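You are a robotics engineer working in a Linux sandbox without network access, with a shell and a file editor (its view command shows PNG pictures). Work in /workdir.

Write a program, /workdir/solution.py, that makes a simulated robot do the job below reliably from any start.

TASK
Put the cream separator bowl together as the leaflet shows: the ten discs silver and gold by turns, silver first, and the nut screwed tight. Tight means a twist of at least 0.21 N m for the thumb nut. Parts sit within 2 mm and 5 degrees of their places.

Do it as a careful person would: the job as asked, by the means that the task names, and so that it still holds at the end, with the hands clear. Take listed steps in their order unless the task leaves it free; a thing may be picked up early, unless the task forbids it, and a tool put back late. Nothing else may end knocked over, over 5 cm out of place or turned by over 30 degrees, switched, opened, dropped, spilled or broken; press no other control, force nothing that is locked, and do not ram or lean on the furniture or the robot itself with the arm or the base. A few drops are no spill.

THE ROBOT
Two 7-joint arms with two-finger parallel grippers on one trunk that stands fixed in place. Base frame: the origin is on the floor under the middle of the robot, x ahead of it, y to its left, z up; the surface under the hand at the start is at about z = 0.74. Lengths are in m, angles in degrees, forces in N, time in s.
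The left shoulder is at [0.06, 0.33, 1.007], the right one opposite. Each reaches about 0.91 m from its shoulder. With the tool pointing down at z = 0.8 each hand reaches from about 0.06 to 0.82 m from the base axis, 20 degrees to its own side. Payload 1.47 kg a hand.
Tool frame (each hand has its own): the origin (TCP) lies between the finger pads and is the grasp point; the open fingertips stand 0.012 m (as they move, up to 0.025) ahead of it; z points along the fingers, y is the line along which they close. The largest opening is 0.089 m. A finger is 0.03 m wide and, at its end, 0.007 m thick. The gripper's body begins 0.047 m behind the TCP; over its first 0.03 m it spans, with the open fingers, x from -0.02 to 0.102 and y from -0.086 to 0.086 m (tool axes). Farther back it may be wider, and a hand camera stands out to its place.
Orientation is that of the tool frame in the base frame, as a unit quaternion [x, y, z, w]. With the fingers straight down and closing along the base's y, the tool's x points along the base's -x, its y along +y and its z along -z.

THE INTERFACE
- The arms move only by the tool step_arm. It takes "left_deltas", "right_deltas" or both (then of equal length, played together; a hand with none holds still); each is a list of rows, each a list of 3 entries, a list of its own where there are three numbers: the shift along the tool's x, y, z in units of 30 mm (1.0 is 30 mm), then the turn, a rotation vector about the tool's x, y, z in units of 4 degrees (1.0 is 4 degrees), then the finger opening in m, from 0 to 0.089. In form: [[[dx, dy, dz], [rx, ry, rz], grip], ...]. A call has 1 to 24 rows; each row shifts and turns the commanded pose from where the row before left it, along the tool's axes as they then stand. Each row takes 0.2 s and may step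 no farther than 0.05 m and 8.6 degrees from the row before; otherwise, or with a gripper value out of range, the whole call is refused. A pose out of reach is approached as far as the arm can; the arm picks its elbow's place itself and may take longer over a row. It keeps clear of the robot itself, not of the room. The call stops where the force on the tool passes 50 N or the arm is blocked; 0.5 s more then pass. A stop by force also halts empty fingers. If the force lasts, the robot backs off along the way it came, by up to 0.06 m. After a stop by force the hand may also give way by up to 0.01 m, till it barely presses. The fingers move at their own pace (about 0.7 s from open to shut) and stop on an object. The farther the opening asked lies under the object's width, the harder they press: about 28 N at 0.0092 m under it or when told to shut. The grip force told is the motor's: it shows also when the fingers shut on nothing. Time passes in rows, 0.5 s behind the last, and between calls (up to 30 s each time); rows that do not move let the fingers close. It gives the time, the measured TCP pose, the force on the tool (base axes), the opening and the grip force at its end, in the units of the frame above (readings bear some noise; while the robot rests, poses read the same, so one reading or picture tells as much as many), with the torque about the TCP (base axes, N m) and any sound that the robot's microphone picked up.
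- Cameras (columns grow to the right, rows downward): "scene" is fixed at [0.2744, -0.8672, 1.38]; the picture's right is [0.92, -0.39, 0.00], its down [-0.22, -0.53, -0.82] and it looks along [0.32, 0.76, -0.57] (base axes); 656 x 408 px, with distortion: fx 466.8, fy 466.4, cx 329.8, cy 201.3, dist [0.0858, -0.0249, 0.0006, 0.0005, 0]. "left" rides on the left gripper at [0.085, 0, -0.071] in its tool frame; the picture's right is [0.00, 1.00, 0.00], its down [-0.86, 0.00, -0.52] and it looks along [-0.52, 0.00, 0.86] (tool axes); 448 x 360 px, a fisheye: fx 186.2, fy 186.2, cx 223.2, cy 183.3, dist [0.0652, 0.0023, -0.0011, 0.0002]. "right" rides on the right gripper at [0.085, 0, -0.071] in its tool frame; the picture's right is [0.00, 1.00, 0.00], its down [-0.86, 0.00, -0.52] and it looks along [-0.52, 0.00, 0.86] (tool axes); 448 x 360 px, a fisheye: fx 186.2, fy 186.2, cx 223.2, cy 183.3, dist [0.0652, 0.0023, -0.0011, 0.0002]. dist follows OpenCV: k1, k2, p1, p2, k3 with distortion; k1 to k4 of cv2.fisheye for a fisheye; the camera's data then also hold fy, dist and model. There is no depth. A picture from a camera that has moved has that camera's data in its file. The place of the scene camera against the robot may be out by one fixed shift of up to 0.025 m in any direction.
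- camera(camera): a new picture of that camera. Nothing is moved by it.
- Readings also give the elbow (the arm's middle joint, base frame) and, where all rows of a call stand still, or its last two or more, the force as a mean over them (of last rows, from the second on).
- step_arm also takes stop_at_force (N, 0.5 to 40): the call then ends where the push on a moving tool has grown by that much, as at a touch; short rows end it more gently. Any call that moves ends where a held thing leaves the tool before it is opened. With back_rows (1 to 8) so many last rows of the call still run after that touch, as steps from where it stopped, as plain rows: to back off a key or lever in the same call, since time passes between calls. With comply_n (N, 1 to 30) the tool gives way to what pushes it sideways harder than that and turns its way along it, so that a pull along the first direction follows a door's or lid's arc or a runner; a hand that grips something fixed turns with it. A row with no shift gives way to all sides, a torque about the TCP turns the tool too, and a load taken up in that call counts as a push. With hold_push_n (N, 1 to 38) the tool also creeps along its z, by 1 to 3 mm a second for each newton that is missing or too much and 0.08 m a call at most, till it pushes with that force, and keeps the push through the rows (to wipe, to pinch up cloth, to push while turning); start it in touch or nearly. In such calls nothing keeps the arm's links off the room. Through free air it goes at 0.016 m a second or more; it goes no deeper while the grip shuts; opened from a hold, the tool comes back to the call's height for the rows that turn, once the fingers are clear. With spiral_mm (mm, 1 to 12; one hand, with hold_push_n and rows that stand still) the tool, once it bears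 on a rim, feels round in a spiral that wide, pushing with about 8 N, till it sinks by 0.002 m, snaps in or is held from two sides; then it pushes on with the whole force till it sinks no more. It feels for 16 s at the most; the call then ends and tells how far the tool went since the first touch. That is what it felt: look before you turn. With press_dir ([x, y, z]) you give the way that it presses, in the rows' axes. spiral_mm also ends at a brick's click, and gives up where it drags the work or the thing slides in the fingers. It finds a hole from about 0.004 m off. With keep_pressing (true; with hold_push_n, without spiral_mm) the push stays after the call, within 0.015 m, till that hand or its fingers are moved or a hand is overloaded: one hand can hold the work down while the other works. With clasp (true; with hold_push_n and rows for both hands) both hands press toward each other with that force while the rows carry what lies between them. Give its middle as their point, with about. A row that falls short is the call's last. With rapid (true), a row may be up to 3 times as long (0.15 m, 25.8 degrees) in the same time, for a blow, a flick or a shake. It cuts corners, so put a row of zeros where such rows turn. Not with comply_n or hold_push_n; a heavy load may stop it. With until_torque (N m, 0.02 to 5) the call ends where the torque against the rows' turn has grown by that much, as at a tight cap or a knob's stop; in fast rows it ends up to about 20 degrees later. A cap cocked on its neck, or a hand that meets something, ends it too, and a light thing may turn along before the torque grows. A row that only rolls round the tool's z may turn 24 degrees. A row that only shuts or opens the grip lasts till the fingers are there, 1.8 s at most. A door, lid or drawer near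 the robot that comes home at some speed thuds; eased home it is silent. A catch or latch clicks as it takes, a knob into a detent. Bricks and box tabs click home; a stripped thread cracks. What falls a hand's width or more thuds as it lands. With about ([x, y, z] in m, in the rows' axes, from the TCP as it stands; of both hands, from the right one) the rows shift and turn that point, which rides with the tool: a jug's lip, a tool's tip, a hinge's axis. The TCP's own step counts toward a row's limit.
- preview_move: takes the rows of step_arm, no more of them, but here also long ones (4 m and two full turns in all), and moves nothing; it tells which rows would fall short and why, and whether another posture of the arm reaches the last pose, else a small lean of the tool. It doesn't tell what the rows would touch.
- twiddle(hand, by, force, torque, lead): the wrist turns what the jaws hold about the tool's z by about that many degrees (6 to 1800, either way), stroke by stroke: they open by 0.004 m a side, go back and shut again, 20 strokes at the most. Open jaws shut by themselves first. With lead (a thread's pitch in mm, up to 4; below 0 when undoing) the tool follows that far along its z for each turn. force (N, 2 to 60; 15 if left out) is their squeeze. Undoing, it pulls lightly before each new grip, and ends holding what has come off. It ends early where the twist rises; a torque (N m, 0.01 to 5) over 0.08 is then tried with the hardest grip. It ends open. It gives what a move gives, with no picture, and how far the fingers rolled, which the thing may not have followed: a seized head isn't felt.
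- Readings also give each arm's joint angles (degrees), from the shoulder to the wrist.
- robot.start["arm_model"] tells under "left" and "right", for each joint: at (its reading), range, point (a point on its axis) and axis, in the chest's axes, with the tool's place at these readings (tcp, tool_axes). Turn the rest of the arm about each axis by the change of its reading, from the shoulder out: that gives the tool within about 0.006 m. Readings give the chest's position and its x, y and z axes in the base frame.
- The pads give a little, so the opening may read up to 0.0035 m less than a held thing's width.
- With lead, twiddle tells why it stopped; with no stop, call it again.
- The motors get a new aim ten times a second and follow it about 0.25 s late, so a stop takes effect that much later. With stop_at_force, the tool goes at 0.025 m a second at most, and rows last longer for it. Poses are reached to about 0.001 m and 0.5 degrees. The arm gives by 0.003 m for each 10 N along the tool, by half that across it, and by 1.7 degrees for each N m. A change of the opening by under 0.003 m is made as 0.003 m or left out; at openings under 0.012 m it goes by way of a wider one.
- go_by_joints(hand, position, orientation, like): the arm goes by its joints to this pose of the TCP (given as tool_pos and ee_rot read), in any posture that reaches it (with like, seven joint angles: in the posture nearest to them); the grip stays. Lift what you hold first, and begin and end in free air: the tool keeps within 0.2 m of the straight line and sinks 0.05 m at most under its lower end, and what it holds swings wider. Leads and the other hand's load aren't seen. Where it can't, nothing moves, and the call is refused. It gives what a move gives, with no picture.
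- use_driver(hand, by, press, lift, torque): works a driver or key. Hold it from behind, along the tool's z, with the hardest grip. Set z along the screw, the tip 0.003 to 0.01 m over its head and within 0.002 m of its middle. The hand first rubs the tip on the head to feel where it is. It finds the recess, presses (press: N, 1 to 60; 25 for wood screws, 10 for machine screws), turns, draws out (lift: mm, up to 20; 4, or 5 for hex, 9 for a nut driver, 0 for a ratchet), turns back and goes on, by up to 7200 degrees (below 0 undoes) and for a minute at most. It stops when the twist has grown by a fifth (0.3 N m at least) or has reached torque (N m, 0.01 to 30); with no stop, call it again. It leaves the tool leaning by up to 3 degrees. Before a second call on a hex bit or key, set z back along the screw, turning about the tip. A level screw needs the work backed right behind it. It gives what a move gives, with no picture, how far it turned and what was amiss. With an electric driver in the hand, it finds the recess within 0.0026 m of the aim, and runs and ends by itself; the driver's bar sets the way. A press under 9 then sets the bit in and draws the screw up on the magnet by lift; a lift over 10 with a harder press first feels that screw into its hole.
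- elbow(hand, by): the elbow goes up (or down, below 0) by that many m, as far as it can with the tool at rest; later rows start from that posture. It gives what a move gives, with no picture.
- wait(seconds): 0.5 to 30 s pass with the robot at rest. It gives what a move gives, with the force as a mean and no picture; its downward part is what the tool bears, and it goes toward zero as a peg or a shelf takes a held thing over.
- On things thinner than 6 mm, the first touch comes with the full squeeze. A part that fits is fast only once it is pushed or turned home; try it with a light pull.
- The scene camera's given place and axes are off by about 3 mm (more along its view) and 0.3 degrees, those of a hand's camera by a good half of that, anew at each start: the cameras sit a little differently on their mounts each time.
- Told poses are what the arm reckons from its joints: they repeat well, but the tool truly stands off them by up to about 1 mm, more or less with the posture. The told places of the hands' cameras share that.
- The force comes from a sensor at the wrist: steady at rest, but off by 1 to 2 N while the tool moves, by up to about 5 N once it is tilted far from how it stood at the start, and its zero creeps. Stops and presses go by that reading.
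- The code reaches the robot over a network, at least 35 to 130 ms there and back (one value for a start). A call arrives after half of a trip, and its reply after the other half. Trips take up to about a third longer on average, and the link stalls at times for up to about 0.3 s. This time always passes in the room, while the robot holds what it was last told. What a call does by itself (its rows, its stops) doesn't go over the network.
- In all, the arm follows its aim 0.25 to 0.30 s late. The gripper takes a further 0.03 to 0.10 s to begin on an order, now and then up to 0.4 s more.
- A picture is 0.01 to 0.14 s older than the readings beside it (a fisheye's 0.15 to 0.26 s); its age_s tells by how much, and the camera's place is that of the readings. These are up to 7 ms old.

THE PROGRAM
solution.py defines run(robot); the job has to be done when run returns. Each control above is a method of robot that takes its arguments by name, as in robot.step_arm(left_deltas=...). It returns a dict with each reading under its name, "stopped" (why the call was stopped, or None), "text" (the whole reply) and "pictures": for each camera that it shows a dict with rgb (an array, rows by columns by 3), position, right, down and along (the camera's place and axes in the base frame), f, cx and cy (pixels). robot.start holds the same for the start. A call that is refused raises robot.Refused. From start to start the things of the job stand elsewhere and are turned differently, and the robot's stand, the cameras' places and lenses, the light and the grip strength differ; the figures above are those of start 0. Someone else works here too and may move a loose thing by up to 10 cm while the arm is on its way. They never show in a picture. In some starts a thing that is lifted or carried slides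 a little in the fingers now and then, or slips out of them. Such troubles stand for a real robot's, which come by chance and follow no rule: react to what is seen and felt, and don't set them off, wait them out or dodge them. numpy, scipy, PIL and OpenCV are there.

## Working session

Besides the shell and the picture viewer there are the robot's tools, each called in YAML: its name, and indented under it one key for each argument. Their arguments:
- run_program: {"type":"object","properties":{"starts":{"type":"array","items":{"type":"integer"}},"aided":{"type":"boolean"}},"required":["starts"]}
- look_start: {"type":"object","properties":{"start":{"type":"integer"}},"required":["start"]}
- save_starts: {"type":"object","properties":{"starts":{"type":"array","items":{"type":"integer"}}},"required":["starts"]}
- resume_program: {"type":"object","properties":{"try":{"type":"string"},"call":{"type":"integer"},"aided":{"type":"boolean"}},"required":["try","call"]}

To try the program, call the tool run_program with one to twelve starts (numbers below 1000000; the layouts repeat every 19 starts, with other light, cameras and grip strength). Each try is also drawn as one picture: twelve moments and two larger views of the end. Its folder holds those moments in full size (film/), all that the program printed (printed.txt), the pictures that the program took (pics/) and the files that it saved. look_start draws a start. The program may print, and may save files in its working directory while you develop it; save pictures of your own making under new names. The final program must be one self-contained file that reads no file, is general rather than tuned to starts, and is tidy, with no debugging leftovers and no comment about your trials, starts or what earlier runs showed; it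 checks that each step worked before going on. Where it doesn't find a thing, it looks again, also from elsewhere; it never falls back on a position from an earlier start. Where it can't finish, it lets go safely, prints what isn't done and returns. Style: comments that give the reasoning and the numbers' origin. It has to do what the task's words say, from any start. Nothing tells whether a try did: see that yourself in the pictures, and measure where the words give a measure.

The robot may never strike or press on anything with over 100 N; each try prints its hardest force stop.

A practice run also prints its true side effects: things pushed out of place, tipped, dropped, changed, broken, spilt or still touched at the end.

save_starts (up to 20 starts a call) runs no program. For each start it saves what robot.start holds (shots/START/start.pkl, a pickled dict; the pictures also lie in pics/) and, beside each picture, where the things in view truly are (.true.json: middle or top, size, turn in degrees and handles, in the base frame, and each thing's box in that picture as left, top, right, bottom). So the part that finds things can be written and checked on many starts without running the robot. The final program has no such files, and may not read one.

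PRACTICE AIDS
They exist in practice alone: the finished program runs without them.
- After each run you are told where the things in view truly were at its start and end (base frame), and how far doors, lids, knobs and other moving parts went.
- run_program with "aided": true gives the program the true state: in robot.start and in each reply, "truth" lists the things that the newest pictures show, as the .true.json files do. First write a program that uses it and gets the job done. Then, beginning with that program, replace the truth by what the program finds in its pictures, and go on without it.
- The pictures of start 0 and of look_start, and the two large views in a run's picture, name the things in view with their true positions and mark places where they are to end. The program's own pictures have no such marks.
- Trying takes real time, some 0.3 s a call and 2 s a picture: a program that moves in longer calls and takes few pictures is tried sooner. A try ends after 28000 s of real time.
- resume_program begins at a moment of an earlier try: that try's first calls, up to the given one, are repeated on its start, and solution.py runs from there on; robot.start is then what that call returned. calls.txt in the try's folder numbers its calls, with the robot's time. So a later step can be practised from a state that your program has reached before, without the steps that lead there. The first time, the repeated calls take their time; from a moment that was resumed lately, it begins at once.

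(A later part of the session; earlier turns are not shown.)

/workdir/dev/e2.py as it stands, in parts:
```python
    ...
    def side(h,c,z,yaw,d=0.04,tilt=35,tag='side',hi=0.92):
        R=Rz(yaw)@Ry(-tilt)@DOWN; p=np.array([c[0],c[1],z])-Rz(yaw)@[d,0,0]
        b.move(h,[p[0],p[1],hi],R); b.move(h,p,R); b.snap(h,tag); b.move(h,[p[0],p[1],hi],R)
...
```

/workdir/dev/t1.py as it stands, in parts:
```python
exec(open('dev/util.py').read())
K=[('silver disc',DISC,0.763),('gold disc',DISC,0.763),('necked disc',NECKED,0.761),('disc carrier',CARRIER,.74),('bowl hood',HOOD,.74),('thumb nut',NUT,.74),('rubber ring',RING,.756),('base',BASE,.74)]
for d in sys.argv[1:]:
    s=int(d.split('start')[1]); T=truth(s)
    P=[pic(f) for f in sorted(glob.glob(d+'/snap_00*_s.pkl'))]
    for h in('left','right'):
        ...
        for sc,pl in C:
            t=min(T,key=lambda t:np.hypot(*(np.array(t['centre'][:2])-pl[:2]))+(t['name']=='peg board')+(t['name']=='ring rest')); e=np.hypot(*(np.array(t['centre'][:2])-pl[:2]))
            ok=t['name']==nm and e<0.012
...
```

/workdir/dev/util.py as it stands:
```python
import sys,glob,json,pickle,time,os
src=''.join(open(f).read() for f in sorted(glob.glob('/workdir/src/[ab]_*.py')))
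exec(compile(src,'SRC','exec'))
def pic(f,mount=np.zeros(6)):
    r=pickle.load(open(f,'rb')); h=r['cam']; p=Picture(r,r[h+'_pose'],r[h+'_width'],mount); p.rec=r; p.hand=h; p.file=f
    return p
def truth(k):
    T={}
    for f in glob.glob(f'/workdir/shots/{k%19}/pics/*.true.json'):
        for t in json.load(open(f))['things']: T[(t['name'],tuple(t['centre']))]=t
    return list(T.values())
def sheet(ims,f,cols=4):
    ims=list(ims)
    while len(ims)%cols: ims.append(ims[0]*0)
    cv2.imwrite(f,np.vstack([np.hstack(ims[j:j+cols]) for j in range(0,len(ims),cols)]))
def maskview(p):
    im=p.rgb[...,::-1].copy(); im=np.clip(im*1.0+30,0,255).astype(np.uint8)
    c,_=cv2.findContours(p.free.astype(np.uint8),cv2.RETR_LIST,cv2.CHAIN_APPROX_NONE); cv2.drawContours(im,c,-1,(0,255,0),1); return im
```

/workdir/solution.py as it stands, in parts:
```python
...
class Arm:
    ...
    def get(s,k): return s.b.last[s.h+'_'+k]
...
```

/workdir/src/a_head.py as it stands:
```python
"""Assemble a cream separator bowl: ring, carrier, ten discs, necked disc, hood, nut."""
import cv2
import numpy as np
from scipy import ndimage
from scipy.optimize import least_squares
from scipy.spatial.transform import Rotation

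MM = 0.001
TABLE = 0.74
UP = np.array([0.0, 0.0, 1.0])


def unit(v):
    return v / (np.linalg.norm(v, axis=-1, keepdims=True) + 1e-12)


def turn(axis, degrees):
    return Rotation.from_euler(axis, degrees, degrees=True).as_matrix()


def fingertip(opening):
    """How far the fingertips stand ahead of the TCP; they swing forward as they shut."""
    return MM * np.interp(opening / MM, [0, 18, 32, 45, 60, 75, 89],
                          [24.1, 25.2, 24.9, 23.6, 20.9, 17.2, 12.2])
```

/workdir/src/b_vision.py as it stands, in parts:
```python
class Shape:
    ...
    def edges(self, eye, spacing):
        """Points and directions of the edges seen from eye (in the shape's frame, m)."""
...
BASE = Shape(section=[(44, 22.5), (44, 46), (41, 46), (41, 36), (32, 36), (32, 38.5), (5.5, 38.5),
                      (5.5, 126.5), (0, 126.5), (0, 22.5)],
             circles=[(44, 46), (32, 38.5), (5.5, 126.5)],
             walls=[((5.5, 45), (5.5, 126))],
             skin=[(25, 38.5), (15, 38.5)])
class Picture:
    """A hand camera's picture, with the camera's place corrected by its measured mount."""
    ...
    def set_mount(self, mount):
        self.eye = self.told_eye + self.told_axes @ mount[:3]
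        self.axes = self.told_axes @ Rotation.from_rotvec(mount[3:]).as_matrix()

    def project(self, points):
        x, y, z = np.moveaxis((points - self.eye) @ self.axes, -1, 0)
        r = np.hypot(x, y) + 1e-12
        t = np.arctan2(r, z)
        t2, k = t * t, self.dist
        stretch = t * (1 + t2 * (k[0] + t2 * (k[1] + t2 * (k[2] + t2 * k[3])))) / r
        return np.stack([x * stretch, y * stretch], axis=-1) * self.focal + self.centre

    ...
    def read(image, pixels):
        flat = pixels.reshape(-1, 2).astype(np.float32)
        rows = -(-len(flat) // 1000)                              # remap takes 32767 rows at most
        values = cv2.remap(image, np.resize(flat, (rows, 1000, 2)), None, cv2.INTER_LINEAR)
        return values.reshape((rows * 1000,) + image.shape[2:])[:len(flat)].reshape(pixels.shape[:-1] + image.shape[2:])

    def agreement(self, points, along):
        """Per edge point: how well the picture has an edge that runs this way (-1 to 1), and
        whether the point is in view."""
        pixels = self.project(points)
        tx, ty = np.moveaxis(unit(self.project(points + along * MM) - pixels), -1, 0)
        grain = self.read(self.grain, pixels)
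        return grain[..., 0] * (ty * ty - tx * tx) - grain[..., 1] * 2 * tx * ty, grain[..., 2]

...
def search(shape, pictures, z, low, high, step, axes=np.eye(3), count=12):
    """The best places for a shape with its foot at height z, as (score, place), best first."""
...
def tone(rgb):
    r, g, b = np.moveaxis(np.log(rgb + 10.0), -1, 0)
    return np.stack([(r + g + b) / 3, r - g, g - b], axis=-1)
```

View /workdir/v/a.png

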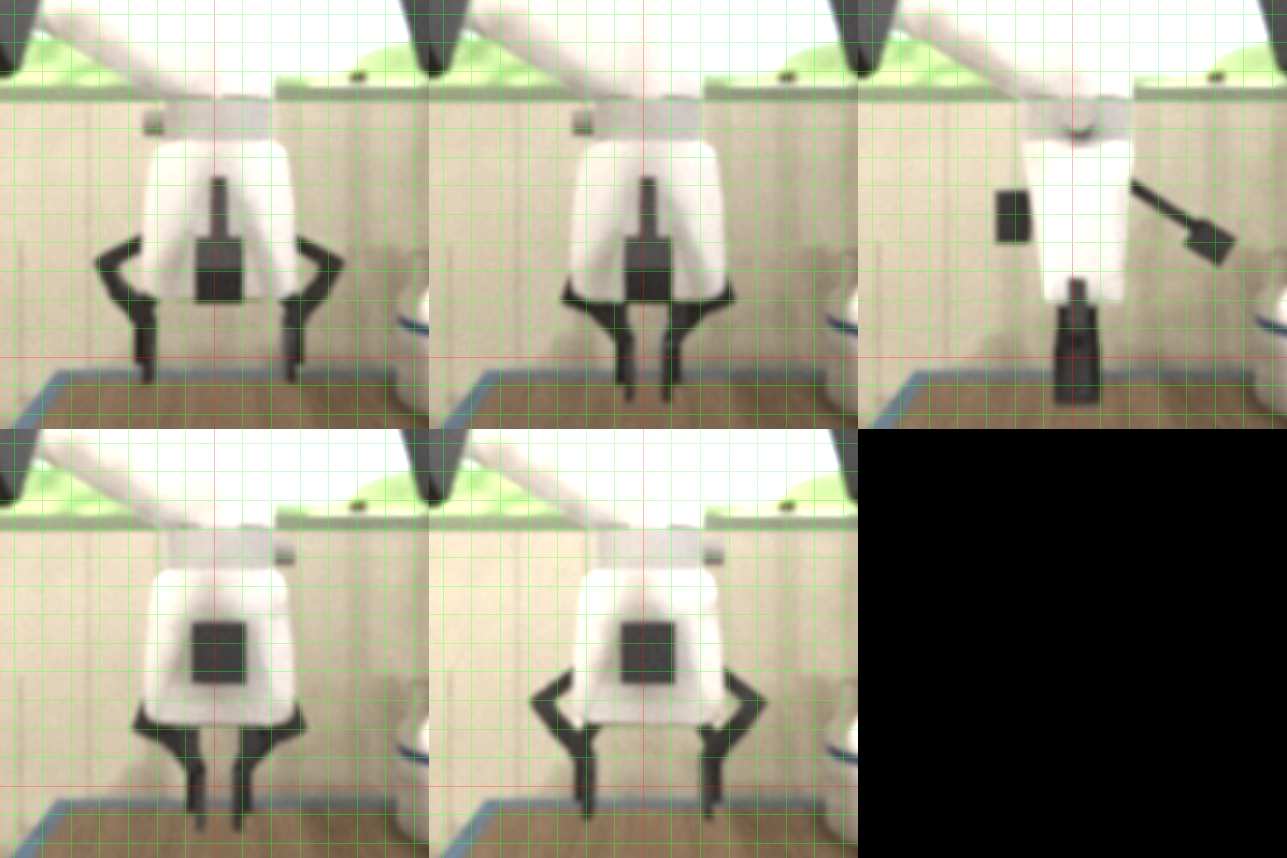

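```bash
cd /workdir; cat >> src/b_vision.py <<'E'
def nearest_edges(picture, pixels, normals, reach):
    """Along each normal: the offset (px) of the strongest edge nearby, and its strength."""
    steps = np.arange(-reach - 1, reach + 1.01, 0.25)
    line = pixels[:, None] + normals[:, None] * steps[:, None]
    aside = (normals[:, ::-1] * [-1, 1])[:, None]
    profile = sum(picture.read(picture.channels, line + k * aside) for k in (-1, 0, 1)) / 3
    slope = np.linalg.norm(profile[:, 4:] - profile[:, :-4], axis=2)
    before, here, after = slope[:, :-2], slope[:, 1:-1], slope[:, 2:]
    steps = steps[3:-3]
    merit = here * (here >= after) * (here > before) * np.exp(-0.5 * (steps / reach) ** 2)
    best = np.arange(len(pixels)), merit.argmax(axis=1)
    bend = np.minimum(before[best] - 2 * here[best] + after[best], -1e-6)
    offset = steps[best[1]] + 0.25 * np.clip(0.5 * (before[best] - after[best]) / bend, -1, 1)
    return offset, here[best] * (merit[best] > 0)


def fit(shape, pictures, place, axes=np.eye(3), slack=(5, 5, 0, 0), mount=None, reaches=(3, 2, 1.5, 1.5)):
    """Pull a shape onto its edges. Gives its place, its axes and the share of edges found.

    slack tells how far x, y, z (mm) and the tilt (degrees) may be off; 0 holds one fixed.
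    With mount, that array is fitted too, within the stated errors of a hand camera.
    """
    spread = np.r_[np.array(slack[:3]) * MM, np.radians([slack[3]] * 2),
                   [0.0] * 6 if mount is None else [2 * MM] * 3 + [np.radians(0.2)] * 3]
    loose = np.flatnonzero(spread)
    x = np.zeros(11)                                              # in units of spread
    if mount is not None:
        x[5:] = mount / spread[5:]

    def pose(x):
        change = x * spread
        if mount is not None:
            mount[:] = change[5:]
            for picture in pictures:
                picture.set_mount(mount)
        return place + change[:3], axes @ Rotation.from_rotvec([change[3], change[4], 0]).as_matrix()

    def misfit(x):
        at, turned = pose(x)
        return np.concatenate([((picture.project(at + points @ turned.T) - pixels) * normals).sum(axis=1)
                               for picture, points, pixels, normals, _ in matches])

    for reach in reaches:
        at, turned = pose(x)
        matches = []
        for picture in pictures:
            points, along = shape.edges((picture.eye - at) @ turned, spacing=1.5)
            pixels = picture.project(at + points @ turned.T)
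            seen = picture.read(picture.free, pixels) > 0.99
            if seen.any():
                points, along, pixels = points[seen], along[seen], pixels[seen]
                normals = unit(picture.project(at + (points + along * MM) @ turned.T) - pixels)[:, ::-1] * [-1, 1]
                offset, strength = nearest_edges(picture, pixels, normals, reach)
                matches.append((picture, points, pixels + normals * offset[:, None], normals,
                                np.clip(strength / 15, 0, 1) ** 2))
        if not matches:
            return at, turned, 0.0
        strength = np.concatenate([match[4] for match in matches])
        for _ in range(3):
            # Gauss-Newton with Cauchy weights. Neighbouring points share their errors, so each
            # counts as if it were 1 px off, though it is found to about a third of that.
            error = misfit(x)
            slopes = np.stack([(misfit(x + 1e-3 * np.eye(11)[i]) - error) / 1e-3 for i in loose], axis=1)
            weighted = slopes.T * (strength / (1 + (error / (0.4 * reach)) ** 2))
            x[loose] -= np.linalg.solve(weighted @ slopes + np.eye(len(loose)), weighted @ error + x[loose])
    at, turned = pose(x)
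    return at, turned, likeness(shape, pictures, at, turned)


def likeness(shape, pictures, place, axes):
    found = seen = 0.0
    for picture in pictures:
        points, along = shape.edges((picture.eye - place) @ axes, spacing=2)
        agree, free = picture.agreement(place + points @ axes.T, along @ axes.T)
        found, seen = found + agree.sum(), seen + free.sum()
    return found / (seen + 5)


class Mosaic:
    """The pictures laid together on level planes; things show sharp on the plane they lie in."""
    LOW, CELL, SIZE = np.array([0.15, -0.8]), 0.002, (500, 800)

    def __init__(self, pictures):
        self.pictures, self.planes = pictures, {}

    def plane(self, z):
        """Log brightness, which marks paper and pale wood; not a number where nothing was seen."""
        if z not in self.planes:
            points = np.dstack([self.LOW + self.CELL * np.moveaxis(np.indices(self.SIZE), 0, 2), np.full(self.SIZE, z)])
            total = weights = 0
            for picture in self.pictures:
                pixels = picture.project(points)
                weight = picture.read(picture.free, pixels) / np.sum((points - picture.eye) ** 2, axis=2) ** 4
                total = total + weight * (np.log(picture.read(picture.channels, pixels)[..., 0] + 10) - picture.table_tone[0])
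                weights = weights + weight
            self.planes[z] = (total / np.where(weights > 0, weights, np.nan)).astype(np.float32)
        return self.planes[z]

    def contrast(self, border, poses):
        """For each pose (x, y, yaw): how much of a border is brighter inside than outside."""
        cos, sin = np.cos(np.radians(poses[:, 2])), np.sin(np.radians(poses[:, 2]))
        total = np.zeros(len(poses))
        for inner, outer, height in border:
            inside, outside = (Picture.read(self.plane(TABLE + height), (np.c_[
                poses[:, 1] + sin * x + cos * y, poses[:, 0] + cos * x - sin * y] - self.LOW[::-1]) / self.CELL)
                for x, y in (inner, outer))
            total += np.nan_to_num(np.tanh((inside - outside) / 0.2))
        return total / len(border)

    def find(self, border, low, high, step):
        """The best pose (x, y, yaw) between low and high, coarsely and then finely, and its score."""
        step = np.array(step)
        for _ in range(2):
            poses = np.stack(np.meshgrid(*map(np.arange, low, high + step / 2, step)), axis=-1).reshape(-1, 3)
            score = self.contrast(border, poses)
            best = poses[score.argmax()]
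            low, high, step = best - 2 * step, best + 2 * step, step / 4
        # The best score is a plateau as wide as the gap between the samples: take its middle.
        return poses[score > score.max() - 0.03].mean(axis=0), score.max()


def border(corners, heights, gap, count):
    """Pairs of points inside and outside a chain of straight edges, whose inside is on the left."""
    pairs = []
    for a, b, za, zb in zip(np.array(corners), np.array(corners[1:]), heights, heights[1:]):
        left = gap * unit(b - a)[::-1] * [-1, 1]
        for u in (np.arange(count) + 0.5) / count:
            pairs.append((a + u * (b - a) + left, a + u * (b - a) - left, round(za + u * (zb - za), 2)))
    return pairs


# The leaflet is an A3 sheet that leans back by 27 degrees; its pose is that of its foot's middle,
# x pointing away from the robot. Only its lower part stands against the darker table.
LEAFLET = border([(0.046, 0.21), (0, 0.21), (0, 0), (0, -0.21), (0.046, -0.21)], [0.09, 0, 0, 0, 0.09], 0.006, 6)
BOARD = border([(0.121, 0.077), (-0.121, 0.077), (-0.121, -0.077), (0.121, -0.077), (0.121, 0.077)], [0.01] * 5, 0.004, 8)
RAILS = (border([(0.04, 0.02), (-0.04, 0.02)], [0.016] * 2, 0.003, 12)
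         + border([(-0.04, -0.02), (0.04, -0.02)], [0.016] * 2, 0.003, 12))


E
cat >> dev/util.py <<'E'
def settone(P):
    for h in('left','right'):
        g=np.stack(np.meshgrid(np.arange(.32,.7,.01),np.arange(-.6,.6,.01),[.74]),-1).reshape(-1,3); v=[]
        for p in P:
            if p.hand==h: u=p.project(g); u=u[p.read(p.free,u)>.99]; v.append(tone(p.read(p.rgb,u)))
        for p in P:
            if p.hand==h: p.table_tone=np.median(np.vstack(v),0)
def overlay(p,shape,place,axes=np.eye(3),size=360):
    pts,_=shape.edges((p.eye-place)@axes,2.5); uv=p.project(place+pts@axes.T)
    m=(uv.max(0)+uv.min(0))/2; s=size/(np.ptp(uv,axis=0).max()+24)
    M=np.array([[s,0,size/2-s*m[0]],[0,s,size/2-s*m[1]]]); im=cv2.warpAffine(p.rgb[...,::-1],M,(size,size),flags=cv2.INTER_CUBIC)
    for u in uv: cv2.circle(im,tuple(np.round(M@np.r_[u,1]).astype(int)),1,(0,255,0),-1)
    return im
E
cat > dev/t2.py <<'E'
exec(open('dev/util.py').read())
ims=[]
for d in sys.argv[1:]:
    s=int(d.split('start')[1]); T=truth(s)
    P=[pic(f) for f in sorted(glob.glob(d+'/snap_00*_s.pkl'))]; settone(P); t0=time.time()
    M=Mosaic(P); L=M.find(LEAFLET,(0.55,-0.4,-30),(0.95,0.4,30),(0.008,0.008,2)); t1=time.time()
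    B1=M.find(BOARD,(0.3,-0.05,0),(0.85,0.5,180),(0.006,0.006,3));B2=M.find(BOARD,(0.3,-0.6,0),(0.85,-0.05,180),(0.006,0.006,3))
    r=[t for t in T if t['name']=='rubber ring'][0]; c=np.array(r['centre'][:2])
    RR=M.find(RAILS,np.r_[c-0.006,0],np.r_[c+0.006,180],(0.002,0.002,4))
    f=lambda r:f'{np.round(r[0],3)} {r[1]:.2f}'
    print(s,'L',f(L),'B',f(B1),f(B2),[(t['centre'][:2],t['yaw']%180) for t in T if t['name']=='peg board'],'R',f(RR),r['yaw']%180,round(t1-t0,1),round(time.time()-t1,1))
    ims.append(np.clip(np.nan_to_num(M.plane(TABLE+0.01))[::-1,::-1]*100+110,0,255).astype(np.uint8))
sheet([cv2.resize(i,None,fx=.75,fy=.75) for i in ims],'v/a.png',3)
E
python dev/t2.py runs/011_start*
```

```text
19 L [ 0.72  -0.126 -0.667] 1.00 B [  0.579   0.124 102.35 ] 0.66 [ 0.489 -0.37  70.5  ] 0.77 [([0.488, -0.367], 71.0)] R [ 0.65  -0.139 82.364] 0.73 82.0 1.8 1.2
20 L [ 0.863 -0.094 -1.694] 1.00 B [  0.558   0.185 103.5  ] 0.81 [ 0.493 -0.313 56.062] 0.71 [([0.493, -0.312], 56.0)] R [ 6.7300e-01 -1.9000e-02  8.9165e+01] 0.91 89.0 1.8 1.0
21 L [ 0.798 -0.026  0.862] 1.00 B [ 0.469  0.268 89.531] 0.76 [ 0.505 -0.228 81.794] 0.84 [([0.47, 0.269], 90.0)] R [ 6.7500e-01 -1.1000e-02  7.6584e+01] 0.81 76.0 1.7 1.1
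22 L [ 0.895 -0.097 -3.02 ] 0.99 B [  0.564   0.17  106.15 ] 0.72 [ 0.535 -0.304 67.75 ] 0.68 [([0.536, -0.308], 68.0)] R [ 0.698 -0.092 80.294] 0.78 80.0 1.7 1.0
23 L [ 0.8   -0.022  3.344] 0.99 B [ 0.62   0.225 72.6  ] 0.76 [  0.522  -0.247 100.714] 0.71 [([0.622, 0.226], 72.0)] R [ 6.0700e-01 -3.1000e-02  9.7183e+01] 0.72 93.0 1.7 1.1
24 L [ 0.704  0.01  -1.342] 1.00 B [ 0.468  0.222 85.191] 0.62 [ 0.479 -0.245 69.75 ] 0.67 [([0.477, -0.246], 70.0)] R [ 6.0400e-01 -4.7000e-02  8.7352e+01] 0.87 86.0 1.9 1.1
25 L [ 0.837 -0.066  4.84 ] 1.00 B [  0.571   0.195 108.15 ] 0.70 [ 0.571 -0.278 88.442] 0.75 [([0.572, 0.194], 108.0)] R [ 0.664 -0.09  66.599] 0.81 66.0 2.0 1.4
26 L [ 0.758 -0.002 -0.513] 1.00 B [  0.576   0.247 100.125] 0.65 [ 0.568 -0.575 89.242] 0.56 [([0.553, -0.236], 85.0)] R [6.7100e-01 2.2000e-02 8.8251e+01] 0.87 89.0 2.3 1.2
27 L [ 0.778 -0.059 -1.562] 1.00 B [  0.463   0.152 101.318] 0.72 [ 0.428 -0.358 61.65 ] 0.77 [([0.428, -0.358], 62.0)] R [ 6.45000e-01 -3.00000e-02  1.14846e+02] 0.84 115.0 1.9 1.2
28 L [ 0.803 -0.086 -1.612] 1.00 B [ 0.497  0.137 98.036] 0.74 [ 0.524 -0.318 82.1  ] 0.84 [([0.521, -0.316], 82.0)] R [ 6.51000e-01 -7.90000e-02  1.17511e+02] 0.89 118.0 1.8 1.2
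```

View /workdir/v/a.png

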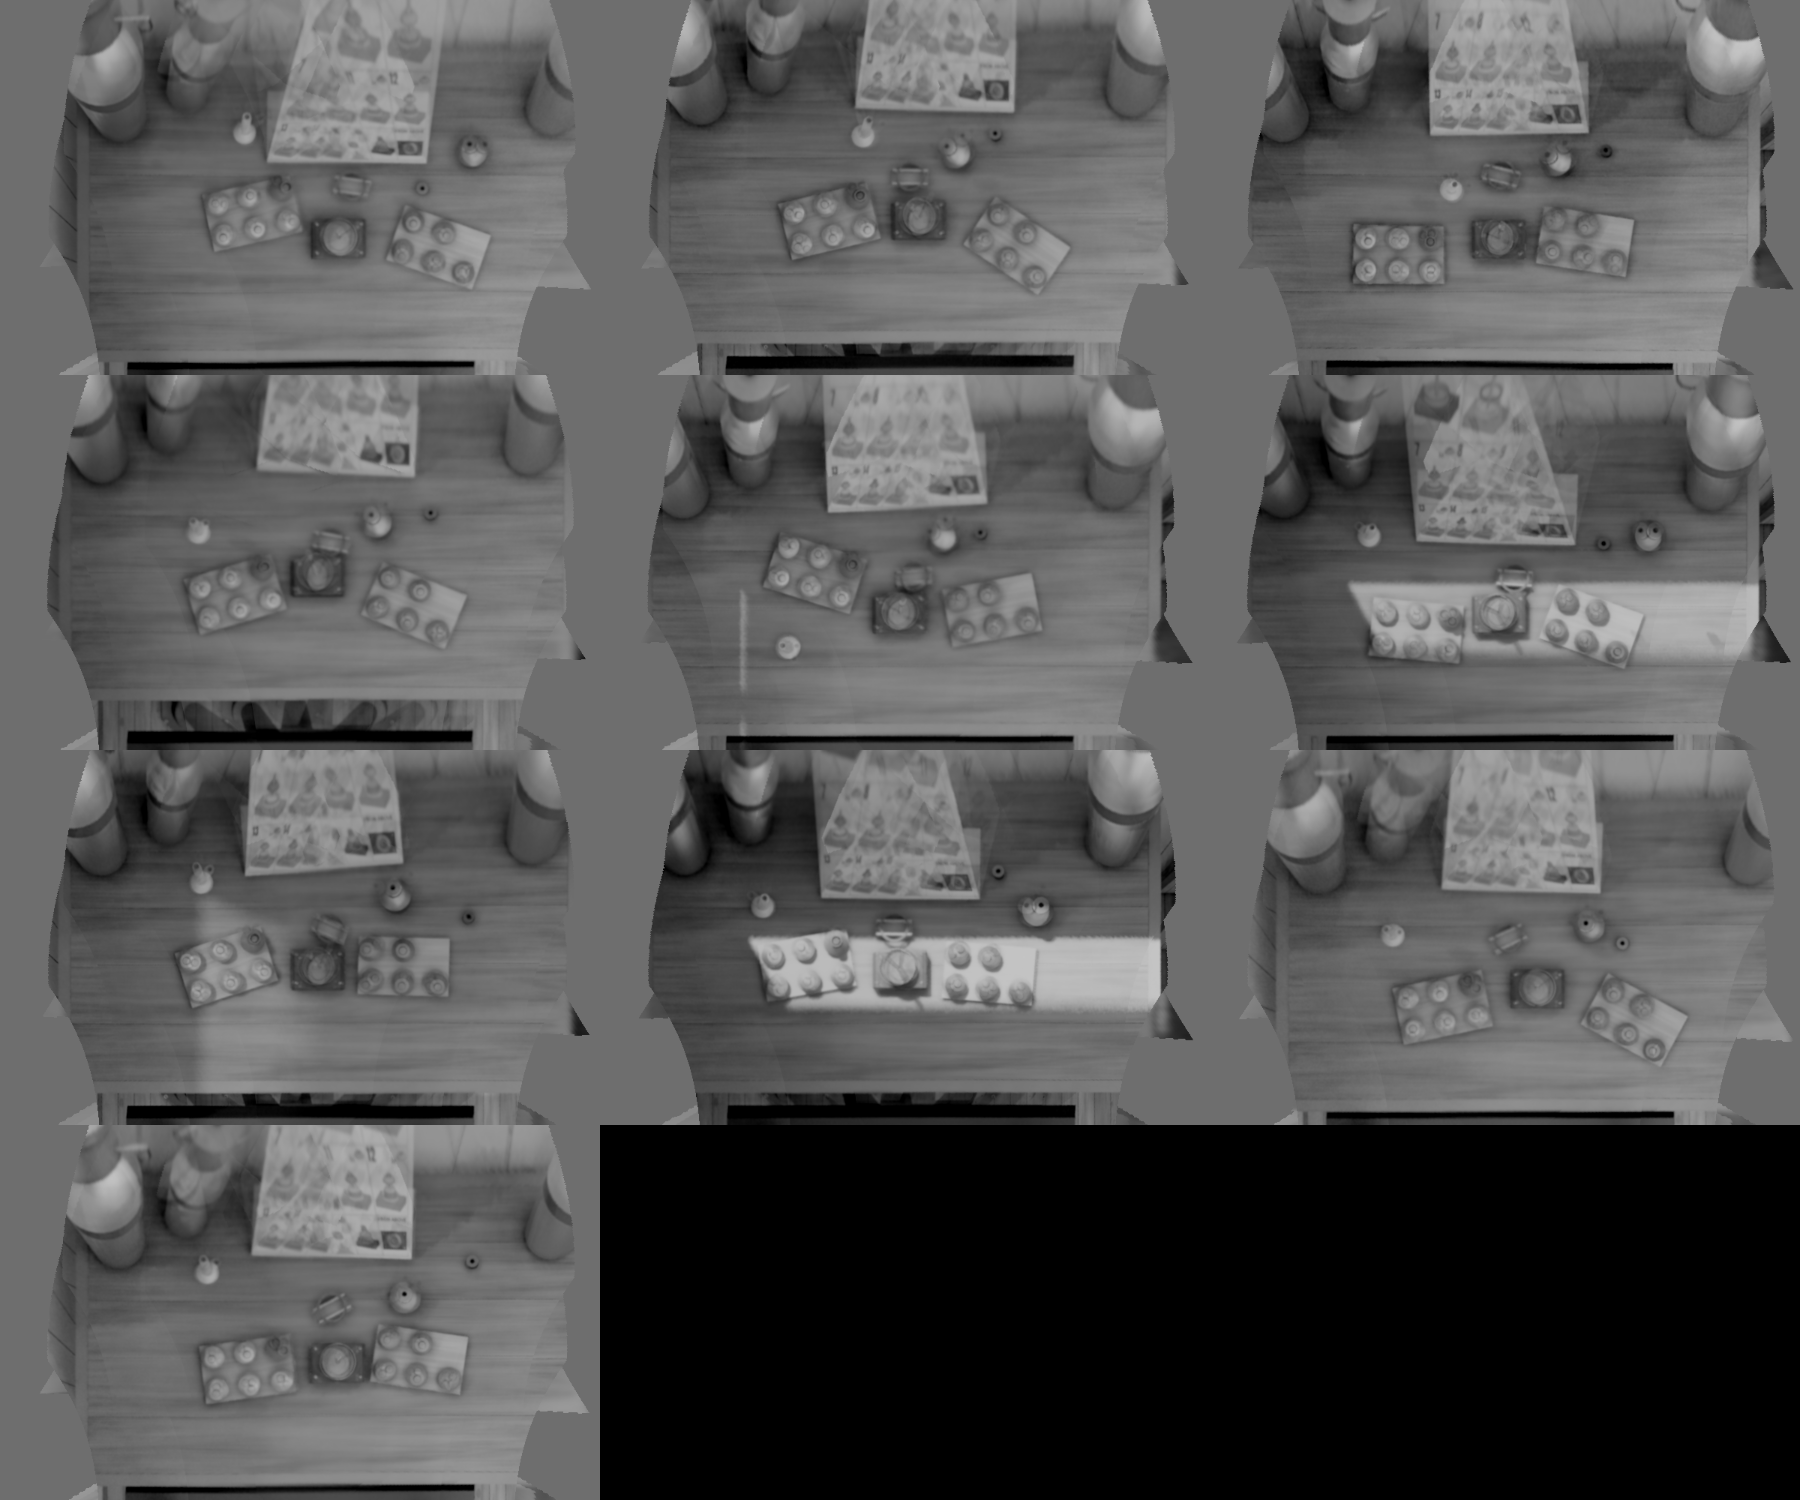

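```bash
cd /workdir; ls src dev; wc -l src/*; cat > /tmp/a.py <<'E'
exec(open('dev/util.py').read())
# base calibration test on the old multi-yaw views of start 0, and the board's / rest's heights
P=[pic(f) for f in sorted(glob.glob('runs/003_start0/snap_0*_top.pkl'))+sorted(glob.glob('runs/003_start0/snap_0*_base.pkl'))]
for p in P: print(p.hand,np.round(p.tool[0],3),np.round(p.tool[1][:,0],2))
m=np.zeros(6); t0=time.time()
at,ax,sc=fit(BASE,P[:6],np.array([0.508,-0.101,0.74]),slack=(5,5,0,0),mount=m,reaches=(5,4,3,2,1.5,1.5)); print(at,sc,m[:3]*1000,np.degrees(m[3:]),time.time()-t0)
for p in P: p.set_mount(m)
ims=[overlay(p,BASE,at) for p in P[:8]]
for nm,sh,pl in(('016',DISC,(0.541,0.12,0.763)),('017',NECKED,(0.642,0.054,0.761)),('018',CARRIER,(0.801,0.147,.74)),('019',RING,(0.648,-0.135,.756))):
    p=pic(glob.glob(f'runs/003_start0/snap_{nm}*')[0],m); a,ax,sc=fit(sh,[p],np.array(pl)); print(nm,p.hand,np.round((a-pl)*1000,1),round(sc,2)); ims.append(overlay(p,sh,a))
sheet(ims,'v/a.png',4)
E
python /tmp/a.py
```

```text
dev:
cam.py
e1.py
e2.py
e3.py
e4.py
e5.py
e6.py
e7.py
e8.py
e9.py
fit0.py
lib0.py
lib1.py
m1.py
mont.py
t1.py
t2.py
util.py

src:
a_head.py
b_vision.py
   26 src/a_head.py
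  348 src/b_vision.py
  374 total
left [ 0.509 -0.1    0.901] [-1.    0.01 -0.  ]
left [ 0.568 -0.099  0.89 ] [-1.  0. -0.]
left [ 0.509 -0.099  0.9  ] [-0.76 -0.65  0.  ]
left [ 0.554 -0.062  0.891] [-0.77 -0.64  0.  ]
left [ 0.507 -0.099  0.9  ] [-0.17 -0.99 -0.  ]
left [ 0.518 -0.041  0.889] [-0.18 -0.98  0.  ]
left [ 0.468 -0.1    0.83 ] [-0.82 -0.   -0.57]
left [ 0.448 -0.1    0.8  ] [-0.82 -0.   -0.57]
left [ 0.479 -0.093  0.85 ] [-0.79  0.21 -0.58]
[ 0.51000216 -0.10043463  0.74      ] 0.600373278802059 [-0.34553259  3.16569756 -3.27554643] [ 0.71793385  0.44096992 -0.205342  ] 0.2008194923400879
016 left [ 4.2 -2.1  0. ] 0.49
017 left [-0.1 -0.9  0. ] 0.72
018 left [ 1.  -0.3  0. ] 0.75
019 left [-0.1 -0.3  0. ] 0.91
```

View /workdir/v/a.png

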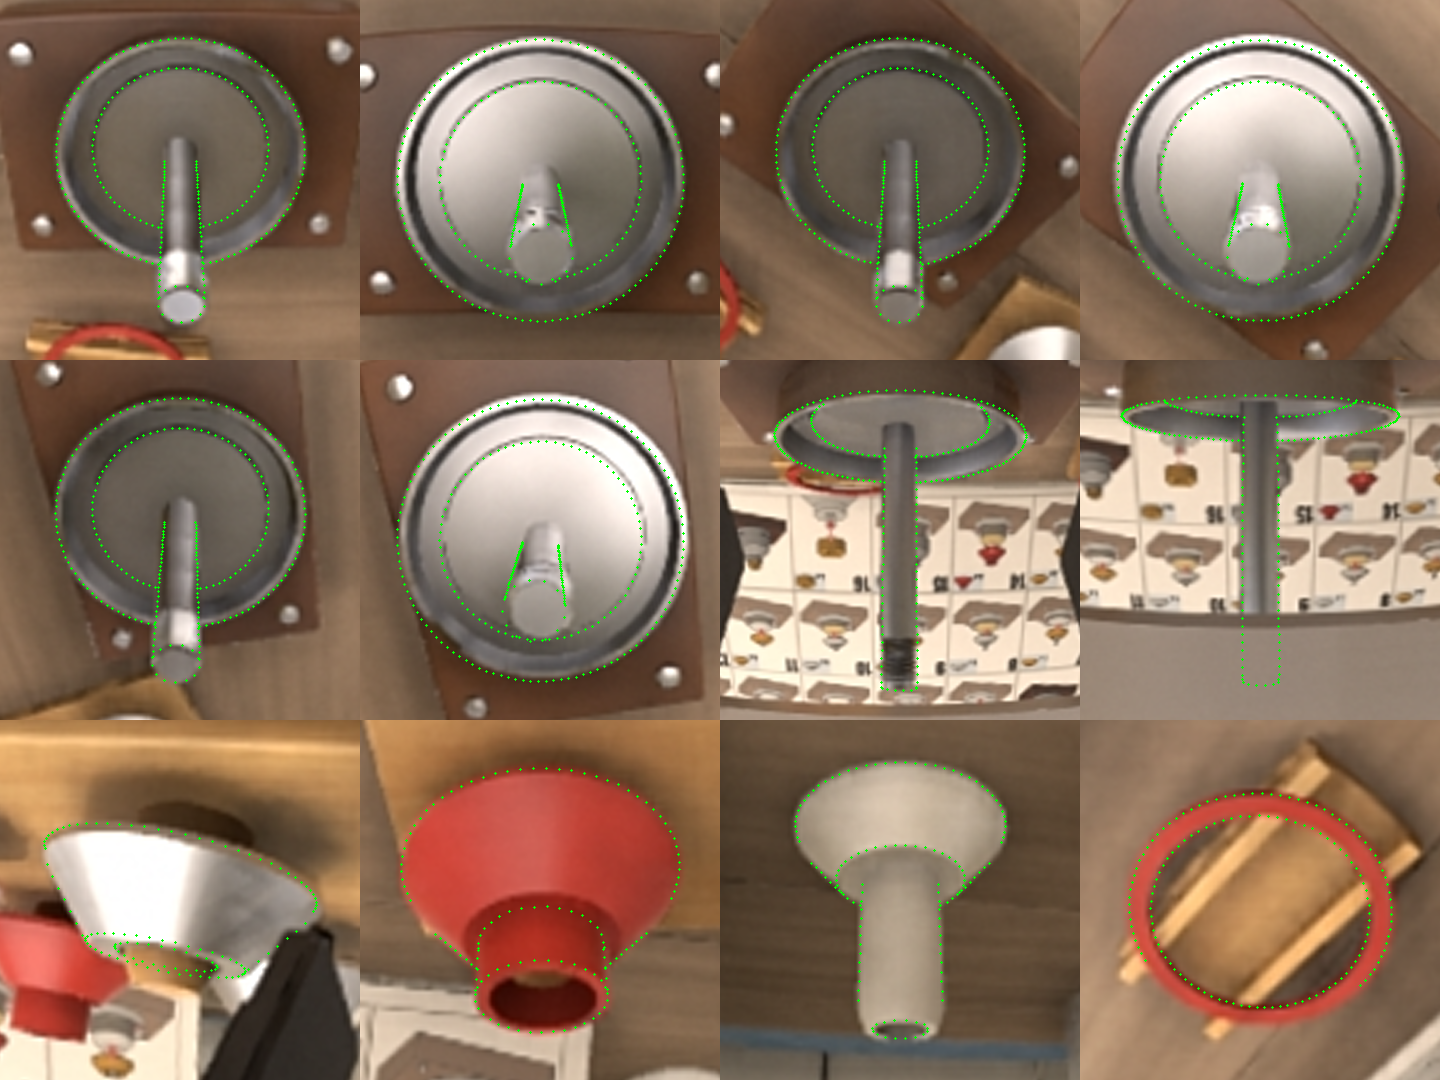

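```bash
cd /workdir; df -h . | tail -1; cat > src/c_arm.py <<'E'
DOWN = np.diag([-1.0, 1.0, -1.0])


def attitude(yaw, lean=0.0):
    """Tool axes: fingers down and closing level; lean tips them toward the camera's side."""
    return turn("z", yaw) @ turn("y", lean) @ DOWN


def hand_boxes(opening):
    """The hand as boxes (low corner, high corner) in the tool frame, from its side views."""
    half, tip = opening / 2, fingertip(opening)
    finger = np.array([[(-0.016, half, tip - 0.014), (0.016, half + 0.008, tip)],
                       [(-0.016, half, tip - 0.055), (0.016, half + 0.015, tip - 0.012)],
                       [(-0.016, half, -0.047), (0.016, half + 0.032, tip - 0.046)],
                       [(-0.016, 0.03, -0.085), (0.016, half * 0.8 + 0.054, -0.036)]])
    other = np.sort(finger * [1, -1, 1], axis=1)
    return np.vstack([finger, other, [[(-0.024, -0.054, -0.19), (0.03, 0.054, -0.047)],     # body
                                      [(-0.06, -0.02, -0.19), (0.0, 0.02, -0.075)],         # box on its back
                                      [(0.03, -0.017, -0.13), (0.112, 0.017, -0.055)]]])    # camera


def clearances(at, axes, opening, obstacles):
    """For each of the hand's boxes, the distance to the nearest obstacle point or to the table."""
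    boxes = hand_boxes(opening)
    middles, halves = boxes.mean(axis=1), (boxes[:, 1] - boxes[:, 0]) / 2
    room = at[2] + middles @ axes[2] - halves @ np.abs(axes[2]) - TABLE
    room[[0, 4]] = 1.0                                            # fingertips may go down to the table
    near = (obstacles[np.linalg.norm(obstacles - at, axis=1) < 0.22] - at) @ axes
    if len(near):
        out = np.abs(near[:, None] - middles) - halves
        gaps = np.linalg.norm(out.clip(0), axis=2) + out.max(axis=2).clip(None, 0)
        room = np.minimum(room, gaps.min(axis=0))
    return room


class Arm:
    """One arm, moved by poses. step_arm's rows are relative, so the commanded pose is tracked."""

    def __init__(self, robot, side):
        self.robot, self.side = robot, side
        self.sign = 1 if side == "left" else -1
        self.shoulder = np.array([0.06, 0.33 * self.sign, 1.007])
        self.mount = np.zeros(6)                                  # the camera's error: shift, turn
        self.table_tone = np.zeros(3)
        self.read(robot.start)
        self.aim_here()
        self.grip = 0.089

    def read(self, reply):
        self.at, quaternion, self.force, self.torque, self.opening, self.joints = (
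            np.array(reply[f"{self.side}_{name}"], float)
            for name in ("tool_pos", "ee_rot", "ft_force", "ft_torque", "width", "joint angles"))
        self.axes = Rotation.from_quat(quaternion).as_matrix()
        self.stopped = reply["stopped"]
        return reply

    def aim_here(self):
        self.aim, self.aim_axes = self.at, self.axes

    def bearing(self, at):
        return np.degrees(np.arctan2(at[1] - self.shoulder[1], at[0] - self.shoulder[0]))

    def yaw(self, at, axes):
        """The hand's turn about the vertical, counted so that the last joint, whose stops lie
        either side of the arm's own bearing, never has to pass them."""
        _, _, z, w = Rotation.from_matrix(axes @ DOWN).as_quat()
        return self.bearing(at) + (np.degrees(2 * np.arctan2(z, w)) - self.bearing(at)) % 360

    def reaches(self, at, axes):
        """The arm's model puts the wrist 0.247 m behind the TCP and 0.076 m off the tool's axis,
        and 0.649 m from the shoulder at full stretch; 0.02 m of that is kept in hand."""
        back = (self.shoulder - at) @ axes + [0, 0, 0.247]
        stretch = np.hypot(back[2], np.hypot(back[0], back[1]) - 0.076)
        return 0.2 < stretch < 0.629 and 35 <= self.yaw(at, axes) - self.bearing(at) <= 325

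    def path(self, at, axes, shares):
        """Poses at these shares of the way from the commanded pose to the given one."""
        yaw0, yaw1 = self.yaw(self.aim, self.aim_axes), self.yaw(at, axes)
        tilt = turn("z", -yaw0) @ self.aim_axes
        change = Rotation.from_matrix(turn("z", -yaw1) @ axes @ tilt.T).as_rotvec()
        return [(self.aim + u * (at - self.aim),
                 turn("z", yaw0 + u * (yaw1 - yaw0)) @ Rotation.from_rotvec(u * change).as_matrix() @ tilt)
                for u in shares]

    def move(self, at, axes=None, grip=None, pace=0.04, touch=None, rest=0):
        """Go straight to a pose, at most pace m a row, easing in and out; with touch, only until
        so many newtons are felt. Tells whether the pose was reached."""
        at = np.asarray(at, float)
        axes = self.aim_axes if axes is None else axes
        self.grip = self.grip if grip is None else float(np.clip(grip, 0, 0.089))
        swing = abs(self.yaw(at, axes) - self.yaw(self.aim, self.aim_axes))
        swing += np.degrees(np.arccos(np.clip(axes[:, 2] @ self.aim_axes[:, 2], -1, 1)))
        count = max(np.linalg.norm(at - self.aim) / pace, swing / 8, 1e-6)
        if touch:
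            shares = np.linspace(0, 1, int(np.ceil(count)) + 1)[1:]
        else:
            u = np.linspace(0, 1, int(np.ceil(1.5 * count)) + 1)[1:]
            shares = u * u * (3 - 2 * u)
        rows = []
        for to, to_axes in self.path(at, axes, shares):
            rows.append([((to - self.aim) @ self.aim_axes / 0.03).tolist(),
                         (Rotation.from_matrix(self.aim_axes.T @ to_axes).as_rotvec(degrees=True) / 4).tolist(),
                         self.grip])
            self.aim, self.aim_axes = to, to_axes
        rows += [[[0, 0, 0], [0, 0, 0], self.grip]] * rest
        for first in range(0, len(rows), 24):
            self.play(rows[first:first + 24], **({"stop_at_force": touch} if touch else {}))
            if self.stopped:
                break
        astray = Rotation.from_matrix(self.axes.T @ self.aim_axes).magnitude() > np.radians(3)
        if self.stopped or astray or np.linalg.norm(self.at - self.aim) > 0.005:
            self.aim_here()
            return False
        return True

    def play(self, rows, **options):
        return self.read(self.robot.step_arm(**{f"{self.side}_deltas": rows}, **options))

    def shift(self, by, **options):
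        return self.move(self.aim + by, **options)

    def jaws(self, grip):
        return self.move(self.aim, grip=grip)

    def settle(self, target, point=np.zeros(3)):
        """Bring a point that rides with the tool to the target; the joints stick by some 0.5 mm."""
        for _ in range(5):
            error = target - (self.at + self.axes @ point)
            if np.hypot(error[0], error[1]) < 0.3 * MM and abs(error[2]) < 0.7 * MM:
                break
            self.shift(error * (0.6 if np.linalg.norm(error) < 2 * MM else 0.9))

    def unwind(self, at, yaw):
        """Go by the joints to a pose in free air, elbow up and every joint far from its stops."""
        roll = ((yaw - self.bearing(at)) % 360 - 180) * self.sign
        self.read(self.robot.go_by_joints(hand=self.side, position=list(at), like=[0, 0, 0, 100, 0, 80, roll],
                                          orientation=Rotation.from_matrix(attitude(yaw)).as_quat().tolist()))
        self.aim_here()
        if np.linalg.norm(self.at - at) < 0.003:
            self.aim, self.aim_axes = np.array(at, float), attitude(yaw)

    def look(self):
        """A picture is up to 0.26 s old and the arm 0.3 s late, so the hand first holds still."""
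        self.play([[[0, 0, 0], [0, 0, 0], self.grip]])
        shot = self.read(self.robot.camera(camera=self.side))["pictures"][self.side]
        picture = Picture(shot, (self.at, self.axes), self.opening, self.mount)
        picture.table_tone = self.table_tone
        return picture


E
cat > dev/hook.py <<'E'


# ---------------------------------------------------------------- development only
import pickle as _pk, sys as _sys, traceback as _tb, time as _time
_LOG = []
_F = open("log.txt", "w")
_T = [0.0]
_N = [0]
_TRUTH = {}
def dbg(*a):
    print(f"[{_N[0]:4d} {_T[0]:6.1f}]", *[np.round(x, 4) if isinstance(x, (np.ndarray, float)) else x for x in a], file=_F, flush=True)
_read = Arm.read
def _r(self, reply):
    _T[0] = reply["t"]; _N[0] += 1
    if reply.get("truth") is not None: _TRUTH["now"] = reply["truth"]
    _read(self, reply)
    ex = [l for l in reply["text"].split("\n") if not l.startswith(("t:", "left", "right", "chest", "stopped"))]
    if (ex or reply["stopped"]) and reply["t"] > 0: dbg("   <", self.side, reply["stopped"], [e[:150] for e in ex], self.at, self.force, self.opening)
    return reply
Arm.read = _r
_N[0] = -2
_look = Arm.look
def _l(self):
    p = _look(self)
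    _LOG.append(dict(tag=_sys._getframe(1).f_code.co_name, cam=self.side, tool=p.tool, opening=float(self.opening), mount=self.mount.copy(),
                     told=p.told_eye, truth=_TRUTH.get("now"), t=_T[0], n=_N[0], tone=self.table_tone.copy(), stage=_STAGE[0]))
    p.n = _N[0]
    return p
Arm.look = _l
_STAGE = [""]
def truly(name, near):
    T = [t for t in _TRUTH.get("now") or [] if t["name"] == name]
    if not T: return None
    t = min(T, key=lambda t: np.linalg.norm(np.array(t["centre"]) - near - [0, 0, t["size"][2] / 2]))
    return f"TRUE d={np.round((np.r_[t['centre'][:2], t['foot_top_z'][0]] - near) * 1000, 1)} tilt={t['tilt']}"
_run = run
def run(robot):
    t0 = _time.process_time()
    try:
        _run(robot)
    except Exception:
        dbg(_tb.format_exc()); print("CRASH", _tb.format_exc()[-300:])
    dbg("cpu", _time.process_time() - t0)
    _pk.dump(_LOG, open("log.pkl", "wb"))
E
cat > dev/e10.py <<'E'
def run(robot):
    arms=[Arm(robot,'left'),Arm(robot,'right')]; P=[]
    for a in arms: a.unwind([0.42,0.40*a.sign,1.03],-80*a.sign)
    for a in arms:
        for x,y in ((0.42,0.40),(0.64,0.40),(0.62,0.20),(0.42,0.2),(0.48,0.0)):
            a.move([x,y*a.sign,1.03]); P.append(a.look())
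        a.move([0.42,0.40*a.sign,1.03])
    base=search(BASE,P,TABLE,(0.3,-0.3),(0.8,0.3),0.004)[0]; dbg(base); base=base[1]
    T=robot.start['truth']
    for a in arms:
        b=a.bearing(base); Q=[]
        rels=(315,225,135,45)[::a.sign]
        a.move(np.r_[base[:2],0.97],attitude(b+rels[0]))
        for rel in rels:
            a.move(np.r_[base[:2],0.905],attitude(b+rel)); Q.append(a.look())
        a.move(np.r_[base[:2],0.97])
        todo=[('disc carrier',0.86),('necked disc',0.85),('silver disc',0.84)] if a.sign>0 else [('bowl hood',0.87),('thumb nut',0.82),('gold disc',0.84),('rubber ring',0.90)]
        for nm,z in todo:
            c=[t['centre'] for e in _LOG[:10] for t in e['truth'] if t['name']==nm]
            if not c: continue
            c=np.array(max(c,key=lambda c:abs(c[1])-c[0]) if nm[-6:] in('r disc','d disc') and nm[0]!='n' else c[0])
            if not a.reaches(np.r_[c[:2],0.95],attitude(a.bearing(c)+180)) or c[0]>0.74: continue
            _STAGE[0]=nm
            for yaw in (-50*a.sign,-110*a.sign)[::-1] if nm!='rubber ring' else (110,70):
                if yaw in(-110*a.sign,): a.move(np.r_[c[:2],0.95],attitude(yaw))
                a.move(np.r_[c[:2],z],attitude(yaw)); a.look()
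            a.move(np.r_[c[:2],0.95])
        _STAGE[0]=''
        a.move([0.42,0.40*a.sign,1.0],attitude(-80*a.sign))
E
cat src/a_head.py src/b_vision.py src/c_arm.py dev/e10.py dev/hook.py > solution.py; python -c "import solution"
```

```text
/dev/vda        252G  1.8G   80G   3% /
```

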